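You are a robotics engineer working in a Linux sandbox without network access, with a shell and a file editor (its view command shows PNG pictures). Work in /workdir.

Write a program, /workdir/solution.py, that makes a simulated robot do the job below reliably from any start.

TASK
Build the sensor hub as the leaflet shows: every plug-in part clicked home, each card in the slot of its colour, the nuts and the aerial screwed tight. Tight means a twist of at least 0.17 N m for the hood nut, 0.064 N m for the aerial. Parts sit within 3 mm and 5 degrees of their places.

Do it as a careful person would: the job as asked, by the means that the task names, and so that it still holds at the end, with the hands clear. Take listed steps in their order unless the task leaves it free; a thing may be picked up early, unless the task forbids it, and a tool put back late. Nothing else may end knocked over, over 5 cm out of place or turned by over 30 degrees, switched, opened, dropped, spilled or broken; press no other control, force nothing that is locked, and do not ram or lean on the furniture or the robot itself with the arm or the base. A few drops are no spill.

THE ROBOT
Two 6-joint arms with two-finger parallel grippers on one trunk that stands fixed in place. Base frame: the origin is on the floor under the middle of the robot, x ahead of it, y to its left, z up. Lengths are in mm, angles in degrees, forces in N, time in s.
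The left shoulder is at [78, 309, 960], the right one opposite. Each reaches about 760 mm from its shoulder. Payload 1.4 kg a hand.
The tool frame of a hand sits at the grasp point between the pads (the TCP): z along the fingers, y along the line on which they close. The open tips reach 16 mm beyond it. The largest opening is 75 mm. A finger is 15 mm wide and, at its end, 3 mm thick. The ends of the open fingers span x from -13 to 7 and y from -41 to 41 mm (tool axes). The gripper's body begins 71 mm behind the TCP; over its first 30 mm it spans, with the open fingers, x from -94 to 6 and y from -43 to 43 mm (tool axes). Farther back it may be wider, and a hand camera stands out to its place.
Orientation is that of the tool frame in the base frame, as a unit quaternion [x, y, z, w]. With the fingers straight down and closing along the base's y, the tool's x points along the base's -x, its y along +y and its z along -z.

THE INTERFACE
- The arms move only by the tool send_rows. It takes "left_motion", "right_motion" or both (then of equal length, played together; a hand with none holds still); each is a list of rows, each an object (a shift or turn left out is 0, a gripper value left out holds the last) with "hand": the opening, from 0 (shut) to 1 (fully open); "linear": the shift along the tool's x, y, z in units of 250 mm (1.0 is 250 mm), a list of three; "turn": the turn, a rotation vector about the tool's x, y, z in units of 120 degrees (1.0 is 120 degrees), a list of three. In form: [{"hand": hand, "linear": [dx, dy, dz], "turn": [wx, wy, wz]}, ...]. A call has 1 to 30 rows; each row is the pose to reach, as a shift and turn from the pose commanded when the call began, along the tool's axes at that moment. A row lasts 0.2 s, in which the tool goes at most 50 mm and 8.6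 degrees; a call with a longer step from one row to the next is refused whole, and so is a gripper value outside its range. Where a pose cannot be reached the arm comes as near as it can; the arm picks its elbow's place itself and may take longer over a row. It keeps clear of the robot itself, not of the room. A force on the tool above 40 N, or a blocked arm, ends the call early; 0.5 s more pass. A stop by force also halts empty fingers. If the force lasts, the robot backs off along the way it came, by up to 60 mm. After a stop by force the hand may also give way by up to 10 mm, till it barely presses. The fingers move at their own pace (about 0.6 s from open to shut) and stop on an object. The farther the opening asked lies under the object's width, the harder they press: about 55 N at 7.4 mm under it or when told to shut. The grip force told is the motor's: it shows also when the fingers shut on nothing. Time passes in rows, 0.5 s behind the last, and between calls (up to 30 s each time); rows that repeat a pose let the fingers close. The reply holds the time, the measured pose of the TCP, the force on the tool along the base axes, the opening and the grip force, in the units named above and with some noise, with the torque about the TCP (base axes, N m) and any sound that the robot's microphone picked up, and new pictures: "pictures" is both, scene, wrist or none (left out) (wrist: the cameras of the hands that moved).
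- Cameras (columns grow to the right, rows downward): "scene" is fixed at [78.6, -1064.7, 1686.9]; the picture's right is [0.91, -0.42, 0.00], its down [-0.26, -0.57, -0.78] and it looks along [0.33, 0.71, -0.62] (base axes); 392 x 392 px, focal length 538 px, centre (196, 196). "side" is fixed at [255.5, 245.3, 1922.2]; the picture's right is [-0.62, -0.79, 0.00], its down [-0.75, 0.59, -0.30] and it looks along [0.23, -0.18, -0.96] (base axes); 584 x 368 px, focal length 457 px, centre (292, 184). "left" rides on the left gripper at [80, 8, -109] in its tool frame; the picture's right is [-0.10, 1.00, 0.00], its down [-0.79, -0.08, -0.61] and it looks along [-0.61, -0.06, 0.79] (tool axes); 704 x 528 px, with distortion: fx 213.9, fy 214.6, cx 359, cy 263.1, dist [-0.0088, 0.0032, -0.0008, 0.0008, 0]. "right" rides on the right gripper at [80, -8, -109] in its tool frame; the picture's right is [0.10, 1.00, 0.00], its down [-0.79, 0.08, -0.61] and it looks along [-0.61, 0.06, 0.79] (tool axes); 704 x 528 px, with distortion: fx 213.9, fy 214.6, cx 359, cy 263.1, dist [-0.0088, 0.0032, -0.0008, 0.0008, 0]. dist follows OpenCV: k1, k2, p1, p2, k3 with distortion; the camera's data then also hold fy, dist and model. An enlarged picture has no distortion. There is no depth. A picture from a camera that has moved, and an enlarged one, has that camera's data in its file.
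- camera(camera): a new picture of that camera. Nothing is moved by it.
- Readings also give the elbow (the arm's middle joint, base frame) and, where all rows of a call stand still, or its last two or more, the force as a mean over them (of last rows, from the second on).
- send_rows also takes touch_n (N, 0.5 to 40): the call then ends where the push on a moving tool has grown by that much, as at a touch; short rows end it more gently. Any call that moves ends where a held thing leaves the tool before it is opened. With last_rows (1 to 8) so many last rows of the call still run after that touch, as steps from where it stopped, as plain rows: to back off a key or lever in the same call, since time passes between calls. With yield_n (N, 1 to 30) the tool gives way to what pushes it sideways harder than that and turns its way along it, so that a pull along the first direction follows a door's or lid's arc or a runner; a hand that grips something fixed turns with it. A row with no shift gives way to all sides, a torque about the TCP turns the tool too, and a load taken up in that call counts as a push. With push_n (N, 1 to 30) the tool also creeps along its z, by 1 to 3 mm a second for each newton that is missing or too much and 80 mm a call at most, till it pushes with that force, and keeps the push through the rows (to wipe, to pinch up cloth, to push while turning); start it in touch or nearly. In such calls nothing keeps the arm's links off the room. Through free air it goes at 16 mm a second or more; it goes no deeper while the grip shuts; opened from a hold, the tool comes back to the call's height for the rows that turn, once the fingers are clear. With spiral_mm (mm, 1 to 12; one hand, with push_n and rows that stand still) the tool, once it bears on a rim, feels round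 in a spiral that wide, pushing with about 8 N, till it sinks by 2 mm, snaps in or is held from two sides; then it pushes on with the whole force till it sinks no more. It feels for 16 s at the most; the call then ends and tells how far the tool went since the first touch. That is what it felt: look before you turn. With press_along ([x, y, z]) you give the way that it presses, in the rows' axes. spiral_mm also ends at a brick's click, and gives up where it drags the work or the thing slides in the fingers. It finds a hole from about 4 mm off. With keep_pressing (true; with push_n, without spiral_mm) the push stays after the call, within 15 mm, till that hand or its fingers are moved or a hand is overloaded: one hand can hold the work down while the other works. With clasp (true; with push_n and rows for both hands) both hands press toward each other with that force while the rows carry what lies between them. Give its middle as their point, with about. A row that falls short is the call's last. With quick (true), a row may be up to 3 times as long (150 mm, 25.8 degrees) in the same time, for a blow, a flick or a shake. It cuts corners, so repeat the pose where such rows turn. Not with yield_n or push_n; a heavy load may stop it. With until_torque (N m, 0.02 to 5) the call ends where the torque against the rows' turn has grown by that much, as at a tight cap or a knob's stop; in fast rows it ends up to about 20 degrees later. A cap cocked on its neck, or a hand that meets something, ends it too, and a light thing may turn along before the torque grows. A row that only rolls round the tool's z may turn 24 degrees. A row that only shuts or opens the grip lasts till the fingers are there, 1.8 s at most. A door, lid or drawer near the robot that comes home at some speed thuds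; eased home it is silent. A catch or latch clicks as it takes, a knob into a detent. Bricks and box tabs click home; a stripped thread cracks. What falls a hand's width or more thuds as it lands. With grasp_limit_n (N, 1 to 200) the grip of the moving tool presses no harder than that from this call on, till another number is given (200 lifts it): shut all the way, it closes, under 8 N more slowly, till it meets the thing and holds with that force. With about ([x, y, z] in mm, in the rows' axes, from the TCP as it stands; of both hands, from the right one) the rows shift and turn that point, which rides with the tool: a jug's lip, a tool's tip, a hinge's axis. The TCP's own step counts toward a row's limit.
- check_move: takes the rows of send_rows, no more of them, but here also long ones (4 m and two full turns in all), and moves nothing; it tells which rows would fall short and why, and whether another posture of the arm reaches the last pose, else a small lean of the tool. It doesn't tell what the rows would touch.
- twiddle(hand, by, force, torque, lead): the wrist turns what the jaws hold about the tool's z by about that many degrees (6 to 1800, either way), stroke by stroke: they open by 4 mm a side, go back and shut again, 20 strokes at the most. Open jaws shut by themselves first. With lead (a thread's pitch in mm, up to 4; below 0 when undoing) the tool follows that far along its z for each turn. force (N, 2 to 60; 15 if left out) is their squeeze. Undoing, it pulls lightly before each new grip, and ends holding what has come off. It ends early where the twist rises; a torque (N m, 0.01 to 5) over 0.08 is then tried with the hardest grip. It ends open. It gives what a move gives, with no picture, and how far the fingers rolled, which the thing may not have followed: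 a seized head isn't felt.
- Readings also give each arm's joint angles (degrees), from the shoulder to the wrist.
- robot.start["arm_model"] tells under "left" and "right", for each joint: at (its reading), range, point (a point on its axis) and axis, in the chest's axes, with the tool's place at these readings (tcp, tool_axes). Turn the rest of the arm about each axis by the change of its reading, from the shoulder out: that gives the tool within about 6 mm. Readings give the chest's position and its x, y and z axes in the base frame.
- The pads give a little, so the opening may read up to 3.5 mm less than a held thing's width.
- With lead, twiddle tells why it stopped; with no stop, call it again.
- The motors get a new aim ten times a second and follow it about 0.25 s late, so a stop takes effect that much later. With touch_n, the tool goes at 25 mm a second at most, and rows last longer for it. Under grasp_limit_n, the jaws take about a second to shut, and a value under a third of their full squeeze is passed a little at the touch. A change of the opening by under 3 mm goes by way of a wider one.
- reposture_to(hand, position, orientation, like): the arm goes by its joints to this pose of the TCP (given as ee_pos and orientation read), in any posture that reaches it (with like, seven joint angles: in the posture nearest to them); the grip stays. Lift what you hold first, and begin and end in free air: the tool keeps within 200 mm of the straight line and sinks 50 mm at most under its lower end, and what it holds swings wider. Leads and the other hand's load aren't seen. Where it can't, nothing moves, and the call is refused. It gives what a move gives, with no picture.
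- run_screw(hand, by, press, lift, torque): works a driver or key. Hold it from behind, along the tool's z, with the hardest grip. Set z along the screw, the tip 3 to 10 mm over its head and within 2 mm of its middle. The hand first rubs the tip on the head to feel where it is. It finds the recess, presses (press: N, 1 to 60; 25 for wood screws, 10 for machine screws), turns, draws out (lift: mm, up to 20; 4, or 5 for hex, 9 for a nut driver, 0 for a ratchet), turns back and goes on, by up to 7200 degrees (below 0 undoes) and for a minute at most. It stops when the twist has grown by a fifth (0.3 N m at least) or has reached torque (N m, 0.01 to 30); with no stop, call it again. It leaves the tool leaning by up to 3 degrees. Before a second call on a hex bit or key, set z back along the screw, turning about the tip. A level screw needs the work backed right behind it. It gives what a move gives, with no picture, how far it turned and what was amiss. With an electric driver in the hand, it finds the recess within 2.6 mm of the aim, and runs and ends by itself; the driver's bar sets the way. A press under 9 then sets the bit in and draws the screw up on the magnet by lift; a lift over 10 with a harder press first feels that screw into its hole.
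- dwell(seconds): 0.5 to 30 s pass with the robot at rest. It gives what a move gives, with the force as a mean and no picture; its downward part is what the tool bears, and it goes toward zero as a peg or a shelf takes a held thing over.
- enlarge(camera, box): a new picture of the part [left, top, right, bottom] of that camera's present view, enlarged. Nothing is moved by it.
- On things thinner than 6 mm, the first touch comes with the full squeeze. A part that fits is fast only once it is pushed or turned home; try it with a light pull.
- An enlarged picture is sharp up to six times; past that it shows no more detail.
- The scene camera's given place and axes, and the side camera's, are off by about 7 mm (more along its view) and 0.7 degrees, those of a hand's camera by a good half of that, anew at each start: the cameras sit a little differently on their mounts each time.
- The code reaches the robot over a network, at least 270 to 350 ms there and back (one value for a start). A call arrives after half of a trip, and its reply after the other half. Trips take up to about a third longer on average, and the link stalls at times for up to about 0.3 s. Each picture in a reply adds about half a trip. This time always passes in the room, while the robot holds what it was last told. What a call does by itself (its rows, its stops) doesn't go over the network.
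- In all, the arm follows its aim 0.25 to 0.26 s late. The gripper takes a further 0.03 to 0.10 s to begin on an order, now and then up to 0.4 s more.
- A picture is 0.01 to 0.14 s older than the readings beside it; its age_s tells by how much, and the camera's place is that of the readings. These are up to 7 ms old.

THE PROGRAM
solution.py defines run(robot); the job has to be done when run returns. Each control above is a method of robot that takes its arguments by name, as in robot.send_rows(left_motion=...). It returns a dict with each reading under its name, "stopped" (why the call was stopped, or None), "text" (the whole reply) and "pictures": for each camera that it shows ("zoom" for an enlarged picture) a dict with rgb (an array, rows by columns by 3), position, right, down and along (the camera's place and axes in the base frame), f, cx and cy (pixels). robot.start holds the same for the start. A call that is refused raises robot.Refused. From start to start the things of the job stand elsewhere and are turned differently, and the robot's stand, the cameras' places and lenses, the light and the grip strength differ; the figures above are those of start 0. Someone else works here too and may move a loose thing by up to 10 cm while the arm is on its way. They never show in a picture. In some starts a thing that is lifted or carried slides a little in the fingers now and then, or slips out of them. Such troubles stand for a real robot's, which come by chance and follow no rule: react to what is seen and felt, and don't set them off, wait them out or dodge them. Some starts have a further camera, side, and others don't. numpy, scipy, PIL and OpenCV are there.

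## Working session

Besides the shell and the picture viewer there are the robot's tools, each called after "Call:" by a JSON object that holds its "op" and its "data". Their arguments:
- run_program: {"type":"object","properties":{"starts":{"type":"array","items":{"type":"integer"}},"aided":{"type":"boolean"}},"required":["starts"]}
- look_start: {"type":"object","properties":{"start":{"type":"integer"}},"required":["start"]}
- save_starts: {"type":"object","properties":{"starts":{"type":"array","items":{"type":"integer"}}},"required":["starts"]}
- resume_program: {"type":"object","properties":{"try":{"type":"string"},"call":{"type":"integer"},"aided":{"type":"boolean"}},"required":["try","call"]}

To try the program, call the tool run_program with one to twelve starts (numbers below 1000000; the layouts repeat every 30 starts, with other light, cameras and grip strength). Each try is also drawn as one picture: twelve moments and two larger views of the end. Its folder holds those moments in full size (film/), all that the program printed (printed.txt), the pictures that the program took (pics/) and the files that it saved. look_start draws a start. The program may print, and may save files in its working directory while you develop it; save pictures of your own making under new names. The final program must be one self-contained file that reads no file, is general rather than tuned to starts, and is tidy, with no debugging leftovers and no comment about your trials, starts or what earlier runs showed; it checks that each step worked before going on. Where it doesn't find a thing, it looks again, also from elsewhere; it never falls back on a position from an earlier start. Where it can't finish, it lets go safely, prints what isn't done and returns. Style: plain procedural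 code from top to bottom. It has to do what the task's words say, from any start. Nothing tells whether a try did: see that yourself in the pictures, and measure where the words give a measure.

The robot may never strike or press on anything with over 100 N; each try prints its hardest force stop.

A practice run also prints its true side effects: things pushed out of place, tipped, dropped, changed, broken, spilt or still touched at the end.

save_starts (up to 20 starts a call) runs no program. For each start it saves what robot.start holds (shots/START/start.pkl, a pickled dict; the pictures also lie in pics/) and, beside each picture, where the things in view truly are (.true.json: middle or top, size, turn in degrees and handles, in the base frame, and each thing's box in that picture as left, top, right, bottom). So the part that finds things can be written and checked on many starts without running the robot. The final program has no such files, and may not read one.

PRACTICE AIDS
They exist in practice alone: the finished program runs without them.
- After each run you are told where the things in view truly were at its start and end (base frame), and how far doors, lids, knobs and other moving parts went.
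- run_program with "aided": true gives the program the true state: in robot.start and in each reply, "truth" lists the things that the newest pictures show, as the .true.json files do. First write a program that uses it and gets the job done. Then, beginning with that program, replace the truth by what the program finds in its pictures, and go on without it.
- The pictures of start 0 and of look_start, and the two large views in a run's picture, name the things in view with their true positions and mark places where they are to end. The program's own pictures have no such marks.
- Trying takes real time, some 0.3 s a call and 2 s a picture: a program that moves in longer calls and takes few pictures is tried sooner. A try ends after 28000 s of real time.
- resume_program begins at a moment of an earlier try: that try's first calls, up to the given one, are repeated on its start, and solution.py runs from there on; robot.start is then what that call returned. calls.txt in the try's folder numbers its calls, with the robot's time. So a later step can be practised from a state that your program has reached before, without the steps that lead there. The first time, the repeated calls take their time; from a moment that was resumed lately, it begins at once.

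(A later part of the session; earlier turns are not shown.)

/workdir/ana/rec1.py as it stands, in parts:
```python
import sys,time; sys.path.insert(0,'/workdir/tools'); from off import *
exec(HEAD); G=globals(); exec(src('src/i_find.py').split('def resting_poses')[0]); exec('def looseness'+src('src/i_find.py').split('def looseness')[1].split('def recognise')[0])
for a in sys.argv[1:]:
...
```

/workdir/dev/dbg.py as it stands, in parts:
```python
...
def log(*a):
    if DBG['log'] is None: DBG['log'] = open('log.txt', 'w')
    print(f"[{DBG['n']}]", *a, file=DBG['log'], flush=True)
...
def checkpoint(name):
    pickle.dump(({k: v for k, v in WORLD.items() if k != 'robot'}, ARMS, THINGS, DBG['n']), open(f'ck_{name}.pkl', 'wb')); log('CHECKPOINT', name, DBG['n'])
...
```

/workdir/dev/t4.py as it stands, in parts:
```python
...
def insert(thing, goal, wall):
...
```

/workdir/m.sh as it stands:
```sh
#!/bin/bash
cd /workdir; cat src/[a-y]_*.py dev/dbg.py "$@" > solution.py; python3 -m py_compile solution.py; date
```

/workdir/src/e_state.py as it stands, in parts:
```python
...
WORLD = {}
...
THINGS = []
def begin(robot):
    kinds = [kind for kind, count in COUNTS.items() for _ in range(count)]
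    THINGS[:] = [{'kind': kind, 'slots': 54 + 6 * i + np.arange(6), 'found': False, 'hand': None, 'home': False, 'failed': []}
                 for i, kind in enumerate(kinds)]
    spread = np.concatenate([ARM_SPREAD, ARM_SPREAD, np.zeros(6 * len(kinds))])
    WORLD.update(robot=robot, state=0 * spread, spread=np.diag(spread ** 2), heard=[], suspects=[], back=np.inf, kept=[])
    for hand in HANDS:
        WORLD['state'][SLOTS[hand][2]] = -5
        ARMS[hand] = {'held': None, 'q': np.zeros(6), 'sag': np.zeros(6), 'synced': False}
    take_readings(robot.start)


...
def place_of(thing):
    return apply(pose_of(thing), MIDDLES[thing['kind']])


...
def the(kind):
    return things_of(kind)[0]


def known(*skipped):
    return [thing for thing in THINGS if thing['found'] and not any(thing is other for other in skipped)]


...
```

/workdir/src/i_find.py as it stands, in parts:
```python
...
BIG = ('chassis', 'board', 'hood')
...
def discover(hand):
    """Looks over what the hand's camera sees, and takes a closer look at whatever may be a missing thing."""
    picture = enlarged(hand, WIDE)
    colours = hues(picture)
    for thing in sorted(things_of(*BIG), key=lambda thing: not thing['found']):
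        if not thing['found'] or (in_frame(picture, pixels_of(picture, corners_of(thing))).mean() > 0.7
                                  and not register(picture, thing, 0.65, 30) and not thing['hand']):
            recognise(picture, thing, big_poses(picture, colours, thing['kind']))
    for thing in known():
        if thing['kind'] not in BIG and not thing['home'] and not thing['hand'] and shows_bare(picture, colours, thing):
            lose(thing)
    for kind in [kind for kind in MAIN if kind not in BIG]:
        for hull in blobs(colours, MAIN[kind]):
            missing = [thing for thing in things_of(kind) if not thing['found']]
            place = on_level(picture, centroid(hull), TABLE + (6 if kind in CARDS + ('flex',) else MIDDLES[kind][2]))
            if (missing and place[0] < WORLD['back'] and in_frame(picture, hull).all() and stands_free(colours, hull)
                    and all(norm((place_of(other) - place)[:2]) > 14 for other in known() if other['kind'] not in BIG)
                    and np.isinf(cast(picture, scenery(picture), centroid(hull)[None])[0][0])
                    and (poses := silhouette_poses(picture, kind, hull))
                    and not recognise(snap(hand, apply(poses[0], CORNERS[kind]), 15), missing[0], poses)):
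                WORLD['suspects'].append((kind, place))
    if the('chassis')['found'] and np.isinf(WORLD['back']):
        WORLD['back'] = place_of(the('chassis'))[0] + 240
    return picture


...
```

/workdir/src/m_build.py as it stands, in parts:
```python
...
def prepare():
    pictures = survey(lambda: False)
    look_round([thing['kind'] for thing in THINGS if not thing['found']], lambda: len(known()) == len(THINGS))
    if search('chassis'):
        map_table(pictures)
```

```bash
    """A way to hold a thing: what it serves for, the tool's pose in the thing's frame, the width pinched, and a cost."""
    return {'use': use, 'pose': pose, 'width': width, 'cost': cost + (tilt / 36) ** 2 + 0.5 * (tilt < 0), 'family': family}


def fitting_grasps(kind):
    """The grasps with which a part can be put in its place."""
    x, y, length, width, _, _, low = HOLDS[kind]
    tilts = (0, 4, 8, 12) if kind in SCREWED else TILTS[1:] if kind in BIG else TILTS[1:-3]
    return [grasp('fit', pinch(x, y, low, heading, tilt), length if heading % 180 else width, tilt,
                  tilt * (kind in SCREWED), (heading % SYMMETRY.get(kind, 360), tilt))
            for heading in range(0, 360, 20 if kind in SCREWED else 90) for tilt in tilts]


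def edge_grasps(kind):
    """The grasps across a lying card's side edges, which leave its grip block free for the other hand."""
    return [grasp('give', inv(rest) @ pinch(*apply(rest, vec(0, 0, 23))[:2], TABLE + 0.5, heading, tilt), 56, tilt)
            for rest in resting_poses(kind)[1:3] for heading in (0, 180) for tilt in TILTS[1:-4]]


def carrying_grasps(kind, pose, step):
    """The grasps from above on a thing in any pose. A rough one is askew, and turns the thing as it closes."""
    x, y, length, width, foot, top, low = HOLDS[kind]
    block = apply(pose, box(span(x, length), span(y, width), (foot, top), 'black')['points'])
    middle, level = apply(pose, vec(x, y, 0.4 * foot + 0.6 * top)), pose[:3, np.argmin(np.abs(pose[2, :3]) + (0.1, 0, 0.2))]
    low = max(TABLE + 1.5, block[:, 2].max() - (4.5 if kind in CARDS else max(top - low, 9)))
    grasps = []
    for angle, tilt in itertools.product(range(0, 360, step), TILTS):
        tool = pinch(*middle[:2], low, np.degrees(np.arctan2(level[1], level[0])) + angle, tilt)
        if kind in SCREWED and lean_of(pose) < 45:
            grasps.append(grasp('rough', inv(pose) @ tool, width, tilt))
        elif (across := np.ptp(block @ tool[:3, 1])) < 62:
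            grasps.append(grasp('rough' if angle % 90 else 'carry', inv(pose) @ tool, across, tilt, 0.5 + 4 * (angle % 90 > 0)))
    return grasps


def reach_cost(hand, poses):
    """What it costs to have the tool at poses: more near the joints' limits and with the arm stretched or folded."""
    q = joints_for(hand, poses)
    spare, elbow = leeway(q), q[..., 2]
    return np.where(spare > 2.5, (np.maximum(0, 12 - spare) / 8) ** 2 + (np.maximum(0, np.abs(elbow - 105) - 40) / 30) ** 2, np.inf)


def crowding(opening, pose, cloud, roomy=4.0):
    gap = clearance(gripper(min(opening, 75)), pose, cloud, roomy)
    return 2.5 * (1 - gap / roomy) ** 2 if gap > 0 else np.inf


def fitting_costs(job, grasps, hub):
    """For each hand and grasp, the cost of finishing a job with it, the chassis being at the pose hub."""
    there = [other for other in JOBS if other['done']] + list(itertools.takewhile(lambda other: other is not job, JOBS))
    cloud = apply(hub, np.concatenate([SKINS['chassis']] + [apply(on_chassis(other), SKINS[other['kind']])
                                                            for other in JOBS if any(other is each for each in there)]))
    if not WORLD['kept']:
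        cloud = np.concatenate([cloud, obstacles(*[thing for thing in THINGS if thing['home'] or thing['kind'] in ('chassis', job['kind'])])])
    costs = np.full((2, len(grasps)), np.inf)
    for i, each in enumerate(grasps):
        tool = hub @ on_chassis(job) @ each['pose']
        reach = vec(*[reach_cost(hand, tool) for hand in HANDS])
        if each['use'] == 'fit' and reach.min() < np.inf:
            alike = [other['family'] == each['family'] for other in grasps]
            costs[:, alike] = np.minimum(costs[:, alike], (reach + each['cost'] + crowding(each['width'] + 4, tool, cloud, 2.5))[:, None])
    for i, each in enumerate(grasps):
        if each['use'] == 'give':
            for h in (0, 1):
                takers = [j for j in np.argsort(costs[1 - h]) if grasps[j]['use'] == 'fit' and costs[1 - h, j] < np.inf][:4]
                costs[h, i] = min([costs[1 - h, j] + meeting_cost(each['pose'], grasps[j]) for j in takers], default=np.inf)
    return costs


def meeting_cost(giver, taker):
    """How near two grippers come when both are on a card."""
    lifted = shift(0, 0, 2 * TABLE)
    return crowding(taker['width'] + 16, lifted @ taker['pose'], apply(lifted @ giver, OPEN_GRIPPER), 14)


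def picking_costs(thing, grasps):
    """For each hand and grasp, the cost of taking a thing from where it is. Notes how far the fingers should open."""
    pose, cloud = pose_of(thing), obstacles()
    costs = np.array([reach_cost(hand, pose @ np.array([each['pose'] for each in grasps])) for hand in HANDS])
    for i, each in enumerate(grasps):
        tool = pose @ each['pose']
        if costs[:, i].min() < np.inf:
            cost, each['opening'] = np.inf, 75
            for spare in (16, 11, 7):
                if cost > (16 - spare) / 7 and abs(tool[2, 1]) < 0.6:
                    cost, each['opening'] = min((cost, each['opening']), (
                        crowding(each['width'] + spare, tool, cloud, 3) + (16 - spare) / 7, each['width'] + spare))
            costs[:, i] += cost + each['cost']
            for hand, failed in thing['failed']:
                costs[HANDS.index(hand), i] += 2 * (norm(rotvec(inv(failed) @ each['pose'])) < 15)
    return costs


def spots_for(thing, rests):
    """Poses in which a thing could be put down with room round it, which rest each is, and their costs."""
    kind = thing['kind']
    taken = footprints([corners_of(other) for other in known(thing) if not other['hand']] + WORLD['kept'])
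    room = distance_from(taken | ~WORLD['bench'])
    low, high = CORNERS[kind].min(0), CORNERS[kind].max(0)
    lattice = np.array(list(itertools.product(*[np.linspace(a, b, int((b - a) / 25) + 2) for a, b in zip(low, high)])))
    places = GRID[25:125:4, 55:345:4].reshape(-1, 3) * (1, 1, 0)
    places = places[room[cells_of(places)] > 15]
    poses, numbers, costs = [], [], []
    for (number, rest), yaw in itertools.product(enumerate(rests), range(0, 360, 15)):
        gap = room[cells_of(places[:, None] + apply(turn(0, 0, yaw) @ rest, lattice))].min(1)
        for place, free in zip(places[gap > 8], gap[gap > 8]):
            poses.append((place, yaw, rest))
            numbers.append(number)
            costs.append((max(0, (25 if kind in BIG else 40) - free) / 20) ** 2)
    costs = np.array(costs) + np.linalg.norm(np.array([place for place, _, _ in poses]).reshape(-1, 3)[:, :2] - place_of(thing)[:2], axis=1) / 600
    chosen = np.argsort(costs + 3 * np.random.default_rng(len(thing['failed'])).random(len(costs)))[:2000]
    return np.array([upright(*poses[i][0], poses[i][1]) @ poses[i][2] for i in chosen]), np.array(numbers)[chosen], costs[chosen]


def plan(thing, job, hub, must_move=False):
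    """The cheapest way to get a thing to where a job needs it, putting it down up to twice for a new grasp.

    Gives the cost and the first step: a hand, a grasp, and the pose in which to put the thing down, or None."""
    kind, pose = thing['kind'], pose_of(thing)
    grasps = fitting_grasps(kind) + (edge_grasps(kind) if kind in CARDS else [])
    last, now = fitting_costs(job, grasps, hub), picking_costs(thing, grasps)
    h, i = np.unravel_index(np.argmin(now + last), now.shape)
    direct = np.inf if must_move else now[h, i] + last[h, i], HANDS[h], grasps[i], None
    if direct[0] < STAGING + 2 * last.min() + 0.5:
        return direct
    fallen = kind not in CARDS and lean_of(pose) > 45
    rests = resting_poses(kind)[1:3] if kind in CARDS else resting_poses(kind)[:5 if fallen else 1]
    others = carrying_grasps(kind, pose, 15)
    costs = picking_costs(thing, others)
    best = np.argsort(costs.min(0))[:60 if fallen else 24]
    later = [each for rest in rests[1:] if fallen for each in carrying_grasps(kind, rest, 90) if each['cost'] > 1.5]
    grasps += [others[i] for i in best] + later
    now = np.hstack([now, costs[:, best], np.full((2, len(later)), np.inf)])
    last = np.hstack([last, np.full((2, len(grasps) - last.shape[1]), np.inf)])
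    return min(direct, plan_by_table(thing, rests, grasps, now, last), key=first)


def plan_by_table(thing, rests, grasps, now, last):
    spots, numbers, price = spots_for(thing, rests)
    tools, own = np.array([each['pose'] for each in grasps]), vec(*[each['cost'] for each in grasps])
    there, cloud, checked = np.full((len(spots), 2, len(grasps)), np.inf, np.float32), obstacles(thing), set()
    for (number, rest), (i, each) in itertools.product(enumerate(rests), enumerate(grasps)):
        if abs((rest @ tools[i])[2, 1]) < 0.2 and (cost := crowding(each['width'] + 10, rest @ tools[i], cloud[:0], 3)) < np.inf:
            for h, hand in enumerate(HANDS):
                there[numbers == number, h, i] = cost + reach_cost(hand, spots[numbers == number] @ tools[i])
    for _ in range(80 if len(spots) else 0):
        held = last
        for _ in range(2):
            onward = (there + own + held).reshape(len(spots), -1)
            via = there + (onward.min(1) + price + STAGING)[:, None, None]
            held = np.minimum(last, via.min(0))
        total = now + via.min(0)
        h, i = np.unravel_index(np.argmin(total), total.shape)
        spot = np.argmin(via[:, h, i])
        fresh = {(spot, i), (spot, np.argmin(onward[spot]) % len(grasps))} - checked
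        if np.isinf(total[h, i]) or not fresh:
            return total[h, i], HANDS[h], grasps[i], spots[spot]
        for _, j in fresh:
            cost = crowding(grasps[j]['width'] + 14, spots[spot] @ tools[j] @ shift(0, 0, -3), cloud, 6)
            there[spot, :, j] += cost * (cost > 0.3)
            price[np.linalg.norm((spots - spots[spot])[:, :2, 3], axis=1) < 40] += 0.3 * (cost > 1)
        checked |= fresh
    return np.inf, None, None, None
E
cat >> src/h_plan.py <<'E'
E
python3 - <<'E'
import sys; sys.path.insert(0,'/workdir/tools'); from ed import *
sub('src/j_grasps.py',"STAGING = 3.0\n","STAGING = 3.0\nOPEN_GRIPPER = edge_points(gripper(75))\n")
E
cat > src/k_handle.py <<'E'


# ---------------------------------------------------------------- picking up and putting down

def raised(pose, height):
    return shift(0, 0, height) @ pose


def holding(hand):
    """Whether the fingers still have their thing between them. If not, it counts as lost."""
    arm = ARMS[hand]
    if arm['held'] is not None and arm['width'] < min(3, arm['gripped'] / 2):
        lose(arm['held'])
    return arm['held'] is not None


def see_held(picture, thing):
    """Corrects the pose of a held thing by a picture, also if it has slid in the fingers."""
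    if register(picture, thing, 0.55, 20):
        return True
    slid = np.kron(np.eye(2), inv(own_pose(thing))[:3, :3]) * ((5, 0.5, 5, 1, 8, 1) if thing['kind'] not in BIG else (3, 0.5, 3, 0.5, 4, 0.5))
    WORLD['spread'][np.ix_(thing['slots'], thing['slots'])] += slid @ slid.T
    return register(picture, thing, 0.55, 40)


def close_on(hand, thing, hold):
    """Shuts the fingers on a thing. Tells whether they stopped at its width."""
    grip(hand, 0)
    width = ARMS[hand]['width']
    if not (width > 5 if hold['use'] == 'rough' else abs(width + 1 - hold['width']) < 3.5):
        return False
    off = twist(inv(tool_pose(hand)) @ pose_of(thing) @ hold['pose']) * (1, 0, 1, 0, 1, 0)
    set_pose(thing, tool_pose(hand) @ from_twist(off) @ inv(hold['pose']), np.zeros(6), hand)
    slack = np.kron(np.eye(2), hold['pose'][:3, :3]) * (1, 0.4, 1, 0.7, 1.5, 0.7) * (2 if thing['kind'] in CARDS else 1)
    lever = np.eye(6)
    lever[:3, 3:] = np.cross(apply(hold['pose'], vec(0, 0, 12)), np.radians(np.eye(3))).T
    WORLD['spread'][np.ix_(thing['slots'], thing['slots'])] = lever @ slack @ slack.T @ lever.T
    ARMS[hand].update(held=thing, gripped=width, hold=hold)
    return True


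def let_go(hand, spare, home=False):
    """Opens the fingers by that much and lifts them off the thing."""
    arm, thing = ARMS[hand], ARMS[hand]['held']
    set_pose(thing, pose_of(thing), (2, 2, 2, 2, 2, 3))
    grip(hand, max(arm['width'], arm['hold']['width']) + spare)
    arm.update(held=None, sag=np.zeros(6))
    slide(hand, raised(tool_pose(hand), 45))


def pick(hand, thing, hold):
    """Takes a thing with a grasp, unless it turns out to lie differently. Tells whether it is in the hand."""
    def tool(height):
        return raised(pose_of(thing) @ hold['pose'], height)
    planned = tool(0)
    travel(hand, tool(55), hold['opening'])
    if not confirm(hand, thing):
        discover(hand)
        return False
    if norm(twist(inv(planned) @ tool(0)) * (1, 1, 1, 2, 2, 2)) > 30:
        return False
    thing['failed'].append((hand, hold['pose']))
    settle(hand, tool(20), 2, 2)
    if not observe(hand, thing) and not confirm(hand, thing):
        return False
    settle(hand, tool(0), 1.2, 3)
    if hold['use'] == 'give':
        bear(hand, tool(0), tool(0)[:3, 3], 1, 3)
    if not close_on(hand, thing, hold):
        grip(hand, hold['opening'])
        loosen(thing, looseness(thing['kind']))
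    slide(hand, raised(tool_pose(hand), 40))
    if holding(hand):
        thing['failed'].pop()
    return ARMS[hand]['held'] is not None


def put_down(hand, spot):
    """Sets the held thing down on the bench in a pose, and looks where it stands then."""
    thing, rough = ARMS[hand]['held'], ARMS[hand]['hold']['use'] == 'rough'

    def tool(height):
        return raised(spot @ inv(own_pose(thing)), height)
    travel(hand, tool(30))
    if holding(hand):
        if not rough:
            see_held(snap(hand, corners_of(thing), 15), thing)
        settle(hand, tool(8), 3, 1)
        bear(hand, tool(-2), spot[:3, 3], 1.5, 5, 1)
    if holding(hand):
        let_go(hand, 12)
        set_pose(thing, upright(*place_of(thing)[:2], 0, yaw_of(pose_of(thing) @ inv(spot))) @ shift(*-apply(spot, MIDDLES[thing['kind']])[:2], 0)
                 @ spot, looseness(thing['kind']))
        if rough or not confirm(hand, thing):
            thing['found'] = False
            discover(hand)


def meeting_place(giver, takers):
    """Where in the air the other hand can best take the held card, and with which of the grasps (with their costs)."""
    taker, held, side = OTHER[giver], inv(own_pose(ARMS[giver]['held'])), SIDE[giver]
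    turns = np.array([pointing(side * yaw, tilt) @ turn(0, 0, roll) for yaw in (-30, 0, 30, 60, 90)
                      for tilt in range(0, 91, 15) for roll in range(-120, 121, 20)])
    tools = np.concatenate([shift(x, side * y, 940) @ turns for x in (340, 400, 460) for y in (0, 80)])
    options, cloud = [], obstacles()
    for cost, hold in takers:
        giving = tools @ inv(hold['pose']) @ held
        apart = side * ((giving - tools) @ vec(-40, 0, -166, 1))[:, 1]
        costs = (cost + meeting_cost(held, hold) + reach_cost(giver, giving) + reach_cost(taker, tools) + reach_cost(taker, tools @ shift(0, 0, -50))
                 + np.maximum(0, 200 - apart) / 60 + (tools[:, 2, 2] + giving[:, 2, 2] + 2) ** 2)
        options += [(costs[i], giving[i], tools[i], hold) for i in np.argsort(costs)[:12] if costs[i] < np.inf]
    for _, giving, taking, hold in sorted(options, key=first):
        if (min(clearance(gripper(75), pose, cloud) for pose in (giving, taking)) >= 20
                and clearance(WRIST, taking, arm_points(giver, joints_for(giver, giving))) > 10):
            return giving, hold
    return None, None


def hand_over(giver, job):
    """Passes a card that is held by its edges to the other hand, which takes its grip block."""
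    taker, card, holds = OTHER[giver], ARMS[giver]['held'], fitting_grasps(job['kind'])
    see_held(snap(giver, corners_of(card), 15), card)
    costs = fitting_costs(job, holds, pose_of(the('chassis')))[HANDS.index(taker)]
    giving, hold = meeting_place(giver, [(costs[i], holds[i]) for i in np.argsort(costs)[:8] if costs[i] < np.inf])
    if giving is None:
        return False

    def tool(back):
        return pose_of(card) @ hold['pose'] @ shift(0, 0, -back)
    travel(giver, giving)
    if holding(giver):
        see_held(snap(giver, corners_of(card), 15), card)
        travel(taker, tool(60), hold['width'] + 16, alone=False)
    for back in (22, 0):
        if not (holding(giver) and see_held(snap(taker, corners_of(card), 25), card)):
            return False
        settle(taker, tool(back), 2 if back else 1, 3)
    if not close_on(taker, card, hold):
        grip(taker, hold['width'] + 16)
        slide(taker, tool_pose(taker) @ shift(0, 0, -60))
        return False
    ARMS[giver]['held'] = None
    grip(giver, 75)
    slide(giver, tool_pose(giver) @ shift(0, 0, -70))
    return holding(taker)


def set_aside(hand):
    """Puts whatever the hand holds down on a free spot."""
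    if holding(hand):
        thing, cloud = ARMS[hand]['held'], obstacles()
        spots, numbers, costs = spots_for(thing, resting_poses(thing['kind'])[:3 if thing['kind'] in CARDS else 5])
        tools = spots @ inv(own_pose(thing))
        costs += reach_cost(hand, tools) + 10 * (tools[:, 2, 2] + 1) + 5 * ((numbers == 0) == (thing['kind'] in CARDS))
        for i in np.argsort(costs)[:100]:
            if costs[i] < np.inf and crowding(ARMS[hand]['width'] + 12, raised(tools[i], 2), cloud) < np.inf:
                return put_down(hand, spots[i])
        thing['failed'].append((hand, inv(own_pose(thing))))
        if len(spots):
            put_down(hand, spots[np.argmin(costs)])


def fetch(job):
    """Gets a part for a job into a hand, held so that it can go into its place. Gives that hand, or None."""
    hub = pose_of(the('chassis'))
    for _ in range(10):
        if not search(job['kind']):
            return None
        plans = []
        for thing in sorted((thing for thing in known() if thing['kind'] == job['kind'] and not thing['home']),
                            key=lambda thing: len(thing['failed'])):
            plans.append((*plan(thing, job, hub), thing))
        cost, hand, hold, spot, thing = min(plans, key=first)
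        if np.isinf(cost):
            lose(thing)
        elif pick(hand, thing, hold):
            if spot is not None:
                put_down(hand, spot)
            elif hold['use'] == 'fit':
                return hand
            elif hand_over(hand, job):
                return OTHER[hand]
            else:
                thing['failed'].append((hand, hold['pose']))
                set_aside(hand)
    return None
E
cat > src/l_drag.py <<'E'


# ---------------------------------------------------------------- drawing the chassis into reach

SOLE = np.array([(x, y, 0.0) for x in (-150, 150) for y in (-80, 80)])


def hub_cost(x, y, yaw):
    """How badly the hands reach the screws, and the sockets from the front, with the chassis at a place."""
    hub = upright(x, y, TABLE, yaw)
    screws = apply(hub, np.array([on_chassis(job)[:3, 3] for job in JOBS if job['kind'] in SCREWED]))
    reach = np.min([np.linalg.norm((screws - shoulder(hand)[:3, 3])[:, :2], axis=1) for hand in HANDS], 0)
    return ((np.maximum(0, reach - 435) / 22) ** 2).sum() + (wrap(yaw + 90) / 20) ** 2 + (y / 150) ** 2 + (max(0, 410 - x) / 30) ** 2


def way_between(*stops):
    """Poses of the chassis, a short step apart, through stops (x, y, yaw)."""
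    places = [place for a, b in zip(stops, stops[1:]) for place in np.linspace(a, b, int(norm((b - a) * (1, 1, 2.5)) / 15) + 2)[1:]]
    return [upright(x, y, TABLE, yaw) for x, y, yaw in places]


def in_the_way(way):
    gap = distance_from(footprints(apply(pose, SOLE) for pose in way))
    return [thing for thing in known(the('chassis')) if gap[cells_of(corners_of(thing))].min() < 8]


def chassis_way():
    """The best way for the chassis to a place where all work on it is in reach, with few parts to clear from it."""
    pose = pose_of(the('chassis'))
    start = vec(*pose[:2, 3], yaw_of(pose))
    fixed = ~WORLD['bench'] & ~footprints([apply(pose, SOLE)])
    outlines = [(8 if thing['kind'] in RAISED else 3 if thing['kind'] == 'hood' else 0.3, cells_of(corners_of(thing)))
                for thing in known(the('chassis'))]

    def trouble(way):
        swept = footprints(apply(step, SOLE) for step in way)
        return (swept & fixed).sum() / 12 + sum(price for price, cells in outlines if swept[cells].any())
    goals = sorted((hub_cost(*goal), goal) for goal in itertools.product(range(380, 541, 8), range(-200, 201, 20), range(-130, -49, 10)))
    goals = sorted((cost + trouble([upright(x, y, TABLE, yaw)]), cost, (x, y, yaw)) for cost, (x, y, yaw) in goals[:1500])
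    best = hub_cost(*start) - 1.5, []
    for least, cost, (x, y, yaw) in goals[:60]:
        for angle in [angle for angle in wrap(yaw - start[2]) + vec(-360, 0, 360) if abs(angle) < 230 and least < best[0]]:
            goal = vec(x, y, start[2] + angle)
            for early in ((1, 1, 1), (1, 0, 0), (0, 1, 0), (1, 1, 0), (1, 0, 1), (0, 0, 1)):
                way = way_between(start, np.where(early, goal, start), goal)
                best = min(best, (cost + trouble(way) + len(way) / 25, way), key=first)
    return best[1]


def post_holds(way):
    """For each hand a grasp on one of the chassis's posts, and how many steps of the way both can follow."""
    options, cloud, way = [], obstacles(the('chassis')), np.array([pose_of(the('chassis'))] + way)
    way = way[np.abs(wrap(np.array([yaw_of(pose) for pose in way]) - yaw_of(way[0]))).cumsum() * 0 + np.maximum.accumulate(
        np.abs(wrap(np.array([yaw_of(pose) for pose in way]) - yaw_of(way[0])))) < 55]
    posts = sorted(POSTS, key=lambda post: -apply(way[len(way) // 2], vec(*post, 0))[1])
    for hand, post in zip(HANDS, posts):
        ranked = []
        for heading, tilt in itertools.product(range(0, 360, 15), range(0, 49, 8)):
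            hold = pinch(*post, PLATE + 35, heading, tilt)
            costs = np.maximum.accumulate(reach_cost(hand, way @ hold))
            steps = int(np.isfinite(costs).sum())
            ranked.append((costs[steps - 1] + (tilt / 30) ** 2 - 10 * steps, steps, hold))
        options.append(next(((steps, hold) for _, steps, hold in sorted(ranked, key=first)
                             if steps and min(clearance(gripper(40), pose @ hold, cloud) for pose in way[:steps:2]) > 3), (0, None)))
    return {hand: hold for hand, (_, hold) in zip(HANDS, options)}, min(steps for steps, _ in options) - 1


def drag(way):
    """Takes the chassis by its posts and slides it along as much of the way as one grasp allows."""
    chassis = the('chassis')
    holds, steps = post_holds(way)
    if steps < 1:
        return
    for hand in HANDS:
        park(hand)
    for hand in HANDS:
        planned = pose_of(chassis)
        travel(hand, raised(planned @ holds[hand], 75), 40, alone=False)
        discover(hand)
        if not (chassis['found'] and observe(hand, chassis)) or norm(twist(inv(planned) @ pose_of(chassis))) > 20 or in_the_way(way[:steps]):
            return
    for hand in HANDS:
        settle(hand, pose_of(chassis) @ holds[hand], 2.5, 2)
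    call('send_rows', left_motion=[{'hand': 0}], right_motion=[{'hand': 0}])
    holds = {hand: inv(pose_of(chassis)) @ tool_pose(hand) for hand in HANDS}

    def dragged():
        ends = [(tool_pose(hand)[:2, 3] @ (1, 1j), holds[hand][:2, 3] @ (1, 1j)) for hand in HANDS]
        spin = (ends[0][0] - ends[1][0]) / (ends[0][1] - ends[1][1])
        middle = (ends[0][0] + ends[1][0] - spin / abs(spin) * (ends[0][1] + ends[1][1])) / 2
        return upright(middle.real, middle.imag, TABLE, np.degrees(np.angle(spin)))
    if all(ARMS[hand]['width'] > 5 for hand in HANDS):
        lead, parts = np.eye(4), np.array_split(np.array(way[:steps]), 1 + steps // 5)
        for part in parts + [parts[-1][-1:]] * 3:
            if follow({hand: [limited(joints_for(hand, pose @ lead @ holds[hand])) for pose in part] for hand in HANDS}, 10)['stopped']:
                break
            lag = twist(inv(dragged()) @ part[-1])
            if part[-1] is not None and norm(twist(inv(dragged()) @ way[steps - 1]) * (1, 1, 1, 2, 2, 2)) < 6:
                break
            lead = from_twist(np.clip(twist(lead) + 0.8 * lag, -1, 1) * 0 + np.clip(twist(lead) + 0.8 * lag, vec(-40, -40, 0, 0, 0, -15), vec(40, 40, 0, 0, 0, 15)))
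        play({hand: paced(hand, [aim_of(hand), ARMS[hand]['q']], 10) for hand in HANDS})
        set_pose(chassis, dragged(), (8, 8, 0.3, 0.1, 0.1, 4))
    call('send_rows', left_motion=[{'hand': 0.55}], right_motion=[{'hand': 0.55}])
    follow({hand: line(hand, raised(tool_pose(hand), 75)) for hand in HANDS}, 25)
    for hand in HANDS:
        observe(hand, chassis)


def clear_away(thing, hub):
    """Moves a part off the chassis's way, to where it can be taken for its job later."""
    jobs = [job for job in JOBS if job['kind'] == thing['kind']]
    cost, hand, hold, spot = plan(thing, jobs[len(jobs) // 2], hub, must_move=True)
    if np.isfinite(cost) and pick(hand, thing, hold):
        put_down(hand, spot)
    return np.isfinite(cost)


def place_chassis():
    for _ in range(9):
        way = chassis_way() if search('chassis') else []
        if not way:
            break
        WORLD['kept'] = [apply(pose, SOLE * (1.05, 1.1, 1)) for pose in way]
        for _ in range(24):
            if not any(clear_away(thing, way[-1]) for thing in sorted(in_the_way(way), key=lambda thing: len(thing['failed']))):
                break
        drag(way)
    WORLD['kept'] = []
E
cat > src/m_build.py <<'E'


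# ---------------------------------------------------------------- building the hub

# How high over its place a part first meets what guides it there.
RIMS = {'board': 8, 'hood': 18, 'nut': 14, 'aerial': 9, **{kind: SOCKETS[kind][2] for kind in SOCKETS}, **{colour: 20 for colour in CARDS}}
NUDGES = [(0, 0), (0, 0), (1.3, 0), (-1.3, 0), (0, 1.3), (0, -1.3)]


def goal_of(job):
    return pose_of(the(job['base'])) @ job['pose']


def see_hub(picture, job):
    """Corrects the poses of the hub's large parts by a picture. Tells whether the one that a job builds on was seen."""
    seen = {kind: register(picture, the(kind)) for kind in BIG[::-1] if kind == 'chassis' or the(kind)['home']}
    return seen[job['base']]


def look_at_job(hands, job, thing):
    """Looks at a job's place and its part with each of the hands. Tells whether both were seen."""
    base = part = False
    for hand in hands:
        big = job['kind'] in BIG
        picture = snap(hand, corners_of(the('chassis')) if big else np.array([goal_of(job)[:3, 3], place_of(thing)]), 10 if big else 60)
        if not (seen := see_hub(picture, job)) and hand == hands[-1] and not base:
            loosen(the('chassis'), (15, 15, 0, 0, 0, 5))
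            seen = see_hub(picture, job)
        base |= seen
        part |= see_held(picture, thing) if thing['hand'] else register(picture, thing)
    return base and part


def line_up(hand, job, nudge):
    """Brings the held part to just over its place, by sight. Gives its tool pose as a function of height, and the hands that watch."""
    thing, kind, hands, cloud = ARMS[hand]['held'], job['kind'], [hand], obstacles()
    turns = [turn(0, 0, angle) for angle in range(0, 360, SYMMETRY.get(kind, 360))]
    tools = [goal_of(job) @ way @ inv(own_pose(thing)) for way in turns]
    way = turns[np.argmin([reach_cost(hand, pose) + min(9, crowding(ARMS[hand]['width'] + 4, pose, cloud, 2.5))
                           + abs(joints_for(hand, pose)[5]) / 100 for pose in tools])]

    def tool(height):
        return goal_of(job) @ shift(*nudge, height) @ way @ inv(own_pose(thing))
    loosen(the('chassis'), (0.3, 0.3, 0, 0, 0, 0.1))
    heights = (100, 55, 24, 21) if kind == 'hood' else (90, 45, 13, 11) if kind == 'board' else RIMS[kind] + vec(35, 7, 2.5)
    if norm((tool_pose(hand) - tool(0))[:2, 3]) > 10:
        travel(hand, tool(heights[0]))
    else:
        heights = heights[-2:]
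        settle(hand, tool(heights[0]), 1.5, 2)
    if kind in BIG + CARDS and holding(hand):
        target = apply(goal_of(job), vec(60 * SIDE[hand] * (kind in BIG), 0, 25))
        if (view := viewpoint(OTHER[hand], target, 260 if kind in BIG else 190, 55)) is not None:
            travel(OTHER[hand], view, 75, alone=False)
            hands.append(OTHER[hand])
    for height in heights[1:]:
        if not (holding(hand) and look_at_job(hands, job, thing)):
            return None, hands
        settle(hand, tool(height), 0.7 if height == heights[-1] else 1.5, 4 if height == heights[-1] else 2, goal_of(job)[:3, 3])
    return tool, hands


def push(hand, pose, point, forces):
    """Bears down harder and harder till the part clicks, then eases off. Tells whether it clicked."""
    base, count = joints_for(hand, pose) + ARMS[hand]['sag'], len(WORLD['heard'])
    for force in forces:
        aim = base + straining(hand, point, vec(0, 0, -force))
        if play({hand: paced(hand, [aim_of(hand), aim], 7) + [aim]})['stopped'] or 'snap' in WORLD['heard'][count:]:
            break
    play({hand: paced(hand, [aim_of(hand), base + straining(hand, point, vec(0, 0, -3))], 18)})
    return WORLD['heard'][count:][-1:] == ['snap']


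def height_over(job, thing):
    return apply(inv(goal_of(job)), pose_of(thing)[:3, 3])[2]


def make_home(job, thing):
    turned = yaw_of(inv(goal_of(job)) @ pose_of(thing))
    slack = (0.5, 0.5, 0.3, 0.1, 0.1, 0.2) if job['kind'] in BIG else (0.3, 0.3, 0.5, 1, 1, 1)
    set_pose(thing, goal_of(job) @ turn(0, 0, turned - wrap(turned, SYMMETRY.get(job['kind'], 360))), slack, home=True)
    job['done'] = True


def plug_in(hand, job):
    """Pushes the held part into its socket."""
    thing = ARMS[hand]['held']
    for nudge in NUDGES[:3]:
        tool, _ = line_up(hand, job, nudge)
        if tool is None:
            return
        bear(hand, tool(0), goal_of(job)[:3, 3], 3)
        if push(hand, tool(0), goal_of(job)[:3, 3], (16, 24, 32)):
            let_go(hand, 4)
            return make_home(job, thing)


def seat(hand, job):
    """Lowers the board over its pins or the hood over its posts."""
    thing = ARMS[hand]['held']
    for nudge in NUDGES:
        tool, hands = line_up(hand, job, nudge)
        if tool is None:
            return
        bear(hand, tool(0), place_of(thing), 2)
        loosen(thing, (1, 1, 2, 1, 1, 1))
        if look_at_job(hands, job, thing) and np.abs(apply(inv(goal_of(job)) @ pose_of(thing), CORNERS[job['kind']]) - CORNERS[job['kind']]).max() < 3:
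            let_go(hand, 12)
            return make_home(job, thing)


def screw_on(hand, job):
    thing = ARMS[hand]['held']
    tool, _ = line_up(hand, job, (0, 0))
    if tool is None:
        return
    bear(hand, tool(RIMS[job['kind']] - 5), goal_of(job)[:3, 3], 2)
    let_go(hand, 8)
    make_home(job, thing)


def do_job(job):
    for _ in range(4):
        hand = None if job['done'] else fetch(job)
        if hand is None:
            break
        (seat if job['kind'] in BIG else screw_on if job['kind'] in SCREWED else plug_in)(hand, job)
        set_aside(hand)


def prepare():
    pictures = survey(lambda: False)
    look_round([thing['kind'] for thing in THINGS if not thing['found']], lambda: len(known()) == len(THINGS))
    if search('chassis'):
        map_table(pictures)
E
cat > ana/mock.py <<'E'
# kinematic dry run of the whole program from a surveyed state: ana/mock.py run...
import sys,time; sys.path.insert(0,'/workdir/tools'); from off import *
exec(src(*sorted(f[9:] for f in glob.glob('/workdir/src/[a-y]_*.py'))))
V='-v' in sys.argv
class Fake:
    Refused=type('Refused',(Exception,),{})
    def __init__(s): s.q={h:ARMS[h]['q'].copy() for h in HANDS}; s.w={h:75 for h in HANDS}; s.t=0; s.n=0; s.pics=0; s.next={}; s.worst=(99,'')
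    def reply(s,text=''):
        s.n+=1; s.t+=.85; r={'text':text,'stopped':None}
        for h in HANDS: r.update({h+'_ee_pos':apply(shoulder(h),chain(h,s.q[h])[:3,3]),h+'_joint angles':np.insert(s.q[h],2,0),h+'_grip_width':s.w[h]})
        return r
    def reposture_to(s,**k): return s.reply()
    def twiddle(s,hand,**k): s.t+=60; return s.reply('the twist rose')
    def send_rows(s,**k):
        for h in HANDS:
            rows=k.get(h+'_motion')
            if rows:
                assert len(rows)<=30; n=len(rows); last=np.eye(4)
                for r in rows:
                    P=from_twist(np.r_[np.array(r.get('linear',(0,0,0)))*250,np.array(r.get('turn',(0,0,0)))*120]); d=twist(inv(last)@P); last=P
                    assert norm(d[:3])<=50 and norm(d[3:])<=8.6,d
                    if 'hand' in r: s.w[h]=r['hand']*75 if r['hand']>0 else s.next.get(h,10)
                if 'linear' in rows[0] and not PUSH[0]: s.q[h]=np.clip(ARMS[h]['aim']-ARMS[h]['sag'],LOWEST,HIGHEST)
        s.t+=.2*n; return s.reply('heard: snap' if PUSH[0] else '')
PUSH=[0]; LOG=[]
def say(*a): LOG.append(' '.join(map(str,a))); V and print(f'  {R.t:.0f}',*a)
def snap(hand,p,m=0): R.pics+=1; R.t+=.8; return {}
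def register(*a,**k): return True
def confirm(h,t): R.pics+=1; return True
def discover(h):
    R.pics+=1
    for t in THINGS: t['found']='anchor' in t
def survey(done,views=None): return []
def look_round(*a): pass
def wrapf(name,f): 
    g=globals()[name]; globals()[name]=lambda *a,**k: f(g,*a,**k)
def f(g,hand,thing,hold): R.next[hand]=hold['width']-1; r=g(hand,thing,hold); R.next.pop(hand); return r
wrapf('close_on',f)
def f(g,*a): PUSH[0]=1; r=g(*a); PUSH[0]=0; return r
wrapf('push',f)
def f(g,hand,pose,*a,**k): r=g(hand,pose,*a,**k); R.q[hand]=np.clip(joints_for(hand,pose),LOWEST,HIGHEST); take_readings(R.reply()); return r
wrapf('bear',f)
def tl(P): return f"{180-lean_of(P):.0f}"
def f(g,hand,thing,hold):
    P=pose_of(thing)@hold['pose']; say(f"{thing['kind']}:{hand[0]}{hold['use'][0]}{tl(P)}/{hold['width']:.0f}"+(f" at {place_of(thing).round()} open {hold['opening']-hold['width']:.0f} q {joints_for(hand,P).round()}" if V else '')); return g(hand,thing,hold)
wrapf('pick',f)
def f(g,hand,spot): say('>'+(f'{spot[:2,3].round()} {joints_for(hand,spot@inv(own_pose(ARMS[hand]["held"]))).round()}' if V else '')); return g(hand,spot)
wrapf('put_down',f)
def f(g,giver,job):
    r=g(giver,job); say(f"H{'' if r else 'FAIL'}{tl(inv(own_pose(the(job['kind']))))}/{ARMS[OTHER[giver]].get('hold',{}).get('width')}"); return r
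wrapf('hand_over',f)
def f(g,way): a=pose_of(the('chassis')); g(way); b=pose_of(the('chassis')); say(f"DRAG{a[:2,3].round()}{yaw_of(a):.0f}>{b[:2,3].round()}{yaw_of(b):.0f}({hub_cost(*b[:2,3],yaw_of(b)):.1f})")
wrapf('drag',f)
def f(g,hand,goal):
    path=g(hand,goal); qs=np.concatenate([np.linspace(a,b,8) for a,b in zip([ARMS[hand]['q']]+path,path)]); cloud=np.concatenate([obstacles(),arm_points(OTHER[hand])]); L=load_of(hand)
    gap=min(clearance(L,tool_pose(hand,q),cloud,10) for q in qs[::2]) if '-c' in sys.argv else 9
    if gap<2: say(f'!route{gap:.0f}')
    return path
wrapf('route',f)
def f(g,*a,**k): r=g(*a,**k); r is None and say('!noview'); return r
wrapf('viewpoint',f)
for run in [a for a in sys.argv[1:] if a[0]!='-']:
    run=run.replace('_','_start'); w,a,t,_=pickle.load(open(sorted(glob.glob(f'/workdir/runs/{run}/ck_[rs][eu]*.pkl'))[0],'rb'))
    WORLD.clear(); WORLD.update(w,kept=[]); ARMS.update(a); THINGS[:]=t; LOG.clear(); t0=time.time()
    for h in HANDS: ARMS[h].update(q=joints_for(h,PARKED[h]),synced=False,width=75)
    for j in JOBS: j['done']=False
    R=WORLD['robot']=Fake(); place_chassis()
    for job in JOBS:
        do_job(job)
        if not job['done']: say('NOT:'+job['kind']+('' if all('anchor' in t for t in things_of(job['kind'])) else '(unseen)'))
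        if not job['done'] and job['kind'] in BIG: ARMS['left']['held']=None; set_pose(the(job['kind']),goal_of(job),np.zeros(6),home=True)
    print(run,f'cpu {time.time()-t0:.0f} time {R.t:.0f} calls {R.n} pics {R.pics}',' '.join(LOG) if not V else '')
E
sed -i "s/np.clip(WORLD\['room'\]\*4+(WORLD\['room'\]>0)\*80,0,255)/(WORLD['bench']*200)/; s/WORLD.update(w); THINGS/WORLD.update(w,kept=[]); THINGS/" ana/maps.py
(python3 ana/find2.py 018_30 018_31 018_32 018_33 018_34 > /tmp/o1 2>&1 &  python3 ana/find2.py 018_35 018_36 018_37 018_38 018_39 > /tmp/o2 2>&1; wait); cat /tmp/o1 /tmp/o2 | sed 's/(aerial.*//'; python3 ana/maps.py 018_3{0..9}; timeout 300 python3 ana/mock.py -v 018_35
```

```text
27s zooms 25 30 missing ['flex']  
29s zooms 25 31 missing ['yellow']  
27s zooms 32 32 missing []  
20s zooms 35 33 missing []  [hood [ 634 -424  780] d12 yaw180 lean 0/0] [red [460 338 749] d15 yaw23 lean 91/90] 
20s zooms 25 34 missing []  [blue [363 164 746] d5 yaw-0 lean 68/81] [fuse [1138  380  749] d816 yaw-49 lean 0/0] 
22s zooms 19 35 missing []  [blue [423 397 746] d14 yaw41 lean 96/94] 
27s zooms 34 36 missing []  
24s zooms 25 37 missing []  
23s zooms 29 38 missing []  [blue [441 319 748] d12 yaw-3 lean 108/94] 
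16s zooms 32 39 missing []  
  0 relay:rf0/28 at [366.  -3. 754.] open 16 q [ 50.  49.  82.  44.  90. -62.]
  16 >[ 457. -213.] [ 8. 47. 86. 42. 90. 54.]
  34 relay:lf0/28 at [351. 210. 754.] open 16 q [ 25.  26. 124.  27.  89. -80.]
  54 >[411. 316.] [  4.  35. 109.  33.  89. -72.]
  67 terminal:rf0/14 at [ 392. -114.  749.] open 16 q [ 36.  36. 107.  32.  90. -98.]
  88 >[ 329. -229.] [  8.  26. 126.  24.  90.  54.]
  105 nut:rr0/24 at [400.  61. 746.] open 16 q [  52.   59.   66.   51.   90. -103.]
  122 >[ 474. -276.] [ -3.  43.  97.  36.  90. 103.]
  143 nut:lf0/24 at [365. 257. 746.] open 16 q [  8.  34. 113.  30.  89.  -4.]
  159 >[298.  76.] [ 38.  35. 111.  31.  89.  38.]
  217 DRAG[521.  98.]-90>[412.  -0.]-90(0.0)
  217 board:lf54/22 at [626. 413. 758.] open 16 q [ -1.  80.  29.  54. 142.  73.]
  272 blue:lg15/56 at [423. 397. 746.] open 16 q [-15.  40. 101.  41. 103. 103.]
  318 H28/12
  353 yellow:lg1/56 at [296. 418. 742.] open 16 q [-36.  23. 133.  21.  88.  72.]
  402 H20/12
  436 red:lg1/56 at [339. 547. 743.] open 16 q [-40.  46.  91.  40.  90. -16.]
  483 H20/12
  517 relay:rf10/28 at [ 458. -212.  754.] open 16 q [11. 42. 95. 33. 99. 57.]
  561 relay:lf20/15 at [410. 316. 754.] open 16 q [ -2.  25. 124.   8.  94.  12.]
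  604 relay:lf44/15 at [674.  93. 754.] open 16 q [17. 69. 51. 13. 81. -9.]
  642 fuse:lf20/10 at [349. 347. 749.] open 16 q [ -6.  23. 127.  28. 109.  94.]
  687 fuse:lf36/10 at [650. 167. 749.] open 16 q [14. 64. 58. 19. 97. 11.]
  727 hood:rf20/53 at [ 573. -211.  780.] open 16 q [10. 53. 61. 41. 91.  4.]
  781 nut:lf0/24 at [298.  76. 746.] open 16 q [ 51.  30. 120.  27.  89. -90.]
  821 nut:rf0/24 at [ 474. -276.  746.] open 16 q [ 10.  44.  96.  36.  90. -94.]
  860 flex:lf0/12 at [ 310. -144.  759.] open 16 q [  65.   63.   56.   57.   89. -103.]
  906 flex:rf10/12 at [ 355. -183.  759.] open 16 q [ 20.  27. 122.  21.  99.  62.]
  950 flex:rf51/24 at [ 715. -246.  759.] open 16 q [  1.  70.  55.   2.  70. -17.]
  965 >[ 553. -292.] [  6.  40. 118. -32. 106.  15.]
  980 flex:rf0/12 at [ 554. -292.  759.] open 16 q [ -4.  59.  65.  52.  90. 102.]
  1023 flex:rf51/12 at [670. -72. 759.] open 16 q [ 14.  75.  43.  16.  57. -31.]
  1038 >[ 537. -212.] [ -2.  61.  67.  50.  39. -93.]
  1052 flex:rf0/12 at [ 538. -212.  759.] open 16 q [ 5. 58. 67. 51. 90. 96.]
  1096 terminal:rf0/14 at [ 330. -228.  749.] open 16 q [  8.  26. 126.  24.  90.  54.]
  1137 terminal:rf28/22 at [ 393. -393.  749.] open 16 q [-20.  24. 131.  -0.  73. -36.]
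  1177 terminal:rf28/14 at [ 404. -179.  749.] open 16 q [ 15.  27. 124.   5.  70. -44.]
  1190 >[ 523. -260.] [ 10.  57.  68.  56. 118. 102.]
  1208 terminal:rf0/14 at [ 522. -260.  749.] open 16 q [ 11.  55.  71.  49.  90. -79.]
  1249 aerial:rf1/15 at [ 379. -312.  780.] open 16 q [ -3.  36. 109.  32.  91.  13.]
018_start35 cpu 66 time 1282 calls 428 pics 147 
```

```bash
cd /workdir && export OMP_NUM_THREADS=1 OPENBLAS_NUM_THREADS=1; python3 - <<'E'
import sys; sys.path.insert(0,'/workdir/tools'); from ed import *
f='src/i_find.py'
a="""    if the('chassis')['found'] and np.isinf(WORLD['back']):
        WORLD['back'] = place_of(the('chassis'))[0] + 240
"""
sub(f,a,"")
sub(f,"    for thing in known():\n        if thing['kind'] not in BIG and not thing['home']","""    if the('chassis')['found']:
        WORLD.setdefault('back', place_of(the('chassis'))[0] + 240)
    for thing in known():
        if thing['kind'] not in BIG and not thing['home']""")
sub(f,"place[0] < WORLD['back']","place[0] < WORLD.get('back', 750)")
sub('src/e_state.py',"back=np.inf, ","")
E
cat > dev/t5.py <<'E'
def main(robot):
    begin(robot); log(os.getcwd()); prepare()
    print('missing', [t['kind'] for t in THINGS if not t['found']], 'cpu', round(time.process_time())); checkpoint('survey')
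E
./m.sh dev/t5.py; (python3 ana/mock.py 018_30 018_31 018_32 018_33 > /tmp/o1 2>&1 &  python3 ana/mock.py 018_36 018_37 018_38 018_39 > /tmp/o2 2>&1; wait); cat /tmp/o1 /tmp/o2
```

```text
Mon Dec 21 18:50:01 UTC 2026
Traceback (most recent call last):
  File "/workdir/ana/mock.py", line 67, in <module>
    R=WORLD['robot']=Fake(); place_chassis()
                             ~~~~~~~~~~~~~^^
  File "<string>", line 1756, in place_chassis
  File "<string>", line 1756, in <genexpr>
  File "<string>", line 1743, in clear_away
  File "<string>", line 1415, in plan
  File "<string>", line 1425, in plan_by_table
ValueError: matmul: Input operand 1 has a mismatch in its core dimension 0, with gufunc signature (n?,k),(k,m?)->(n?,m?) (size 4 is different from 0)
018_start36 cpu 81 time 1396 calls 467 pics 159 hood:rf28/16 > relay:rf20/28 > fuse:rf0/10 > flex:lf0/12 > flex:rf0/12 > terminal:rf0/14 > DRAG[513.  95.]-92>[411.  21.]-90(0.4) board:lf1/39 blue:lc44/12 > blue:lg0/56 H28/12 yellow:lg31/56 H28/12 red:lc36/12 > red:lg0/56 H20/12 relay:rf0/28 relay:lf20/15 relay:lf10/15 fuse:rf0/10 fuse:lf51/10 > fuse:rf0/10 hood:rf10/53 nut:lf0/24 nut:lr44/24 > nut:rf0/24 flex:lf0/12 flex:rf10/12 flex:rf0/12 flex:rf28/24 terminal:rf10/14 terminal:lf28/22 terminal:rf0/22 > terminal:rf0/14 aerial:rf1/15
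Traceback (most recent call last):
  File "/workdir/ana/mock.py", line 69, in <module>
    do_job(job)
    ~~~~~~^^^^^
  File "<string>", line 1884, in do_job
  File "<string>", line 1616, in fetch
  File "<string>", line 1415, in plan
  File "<string>", line 1425, in plan_by_table
ValueError: matmul: Input operand 1 has a mismatch in its core dimension 0, with gufunc signature (n?,k),(k,m?)->(n?,m?) (size 4 is different from 0)
```

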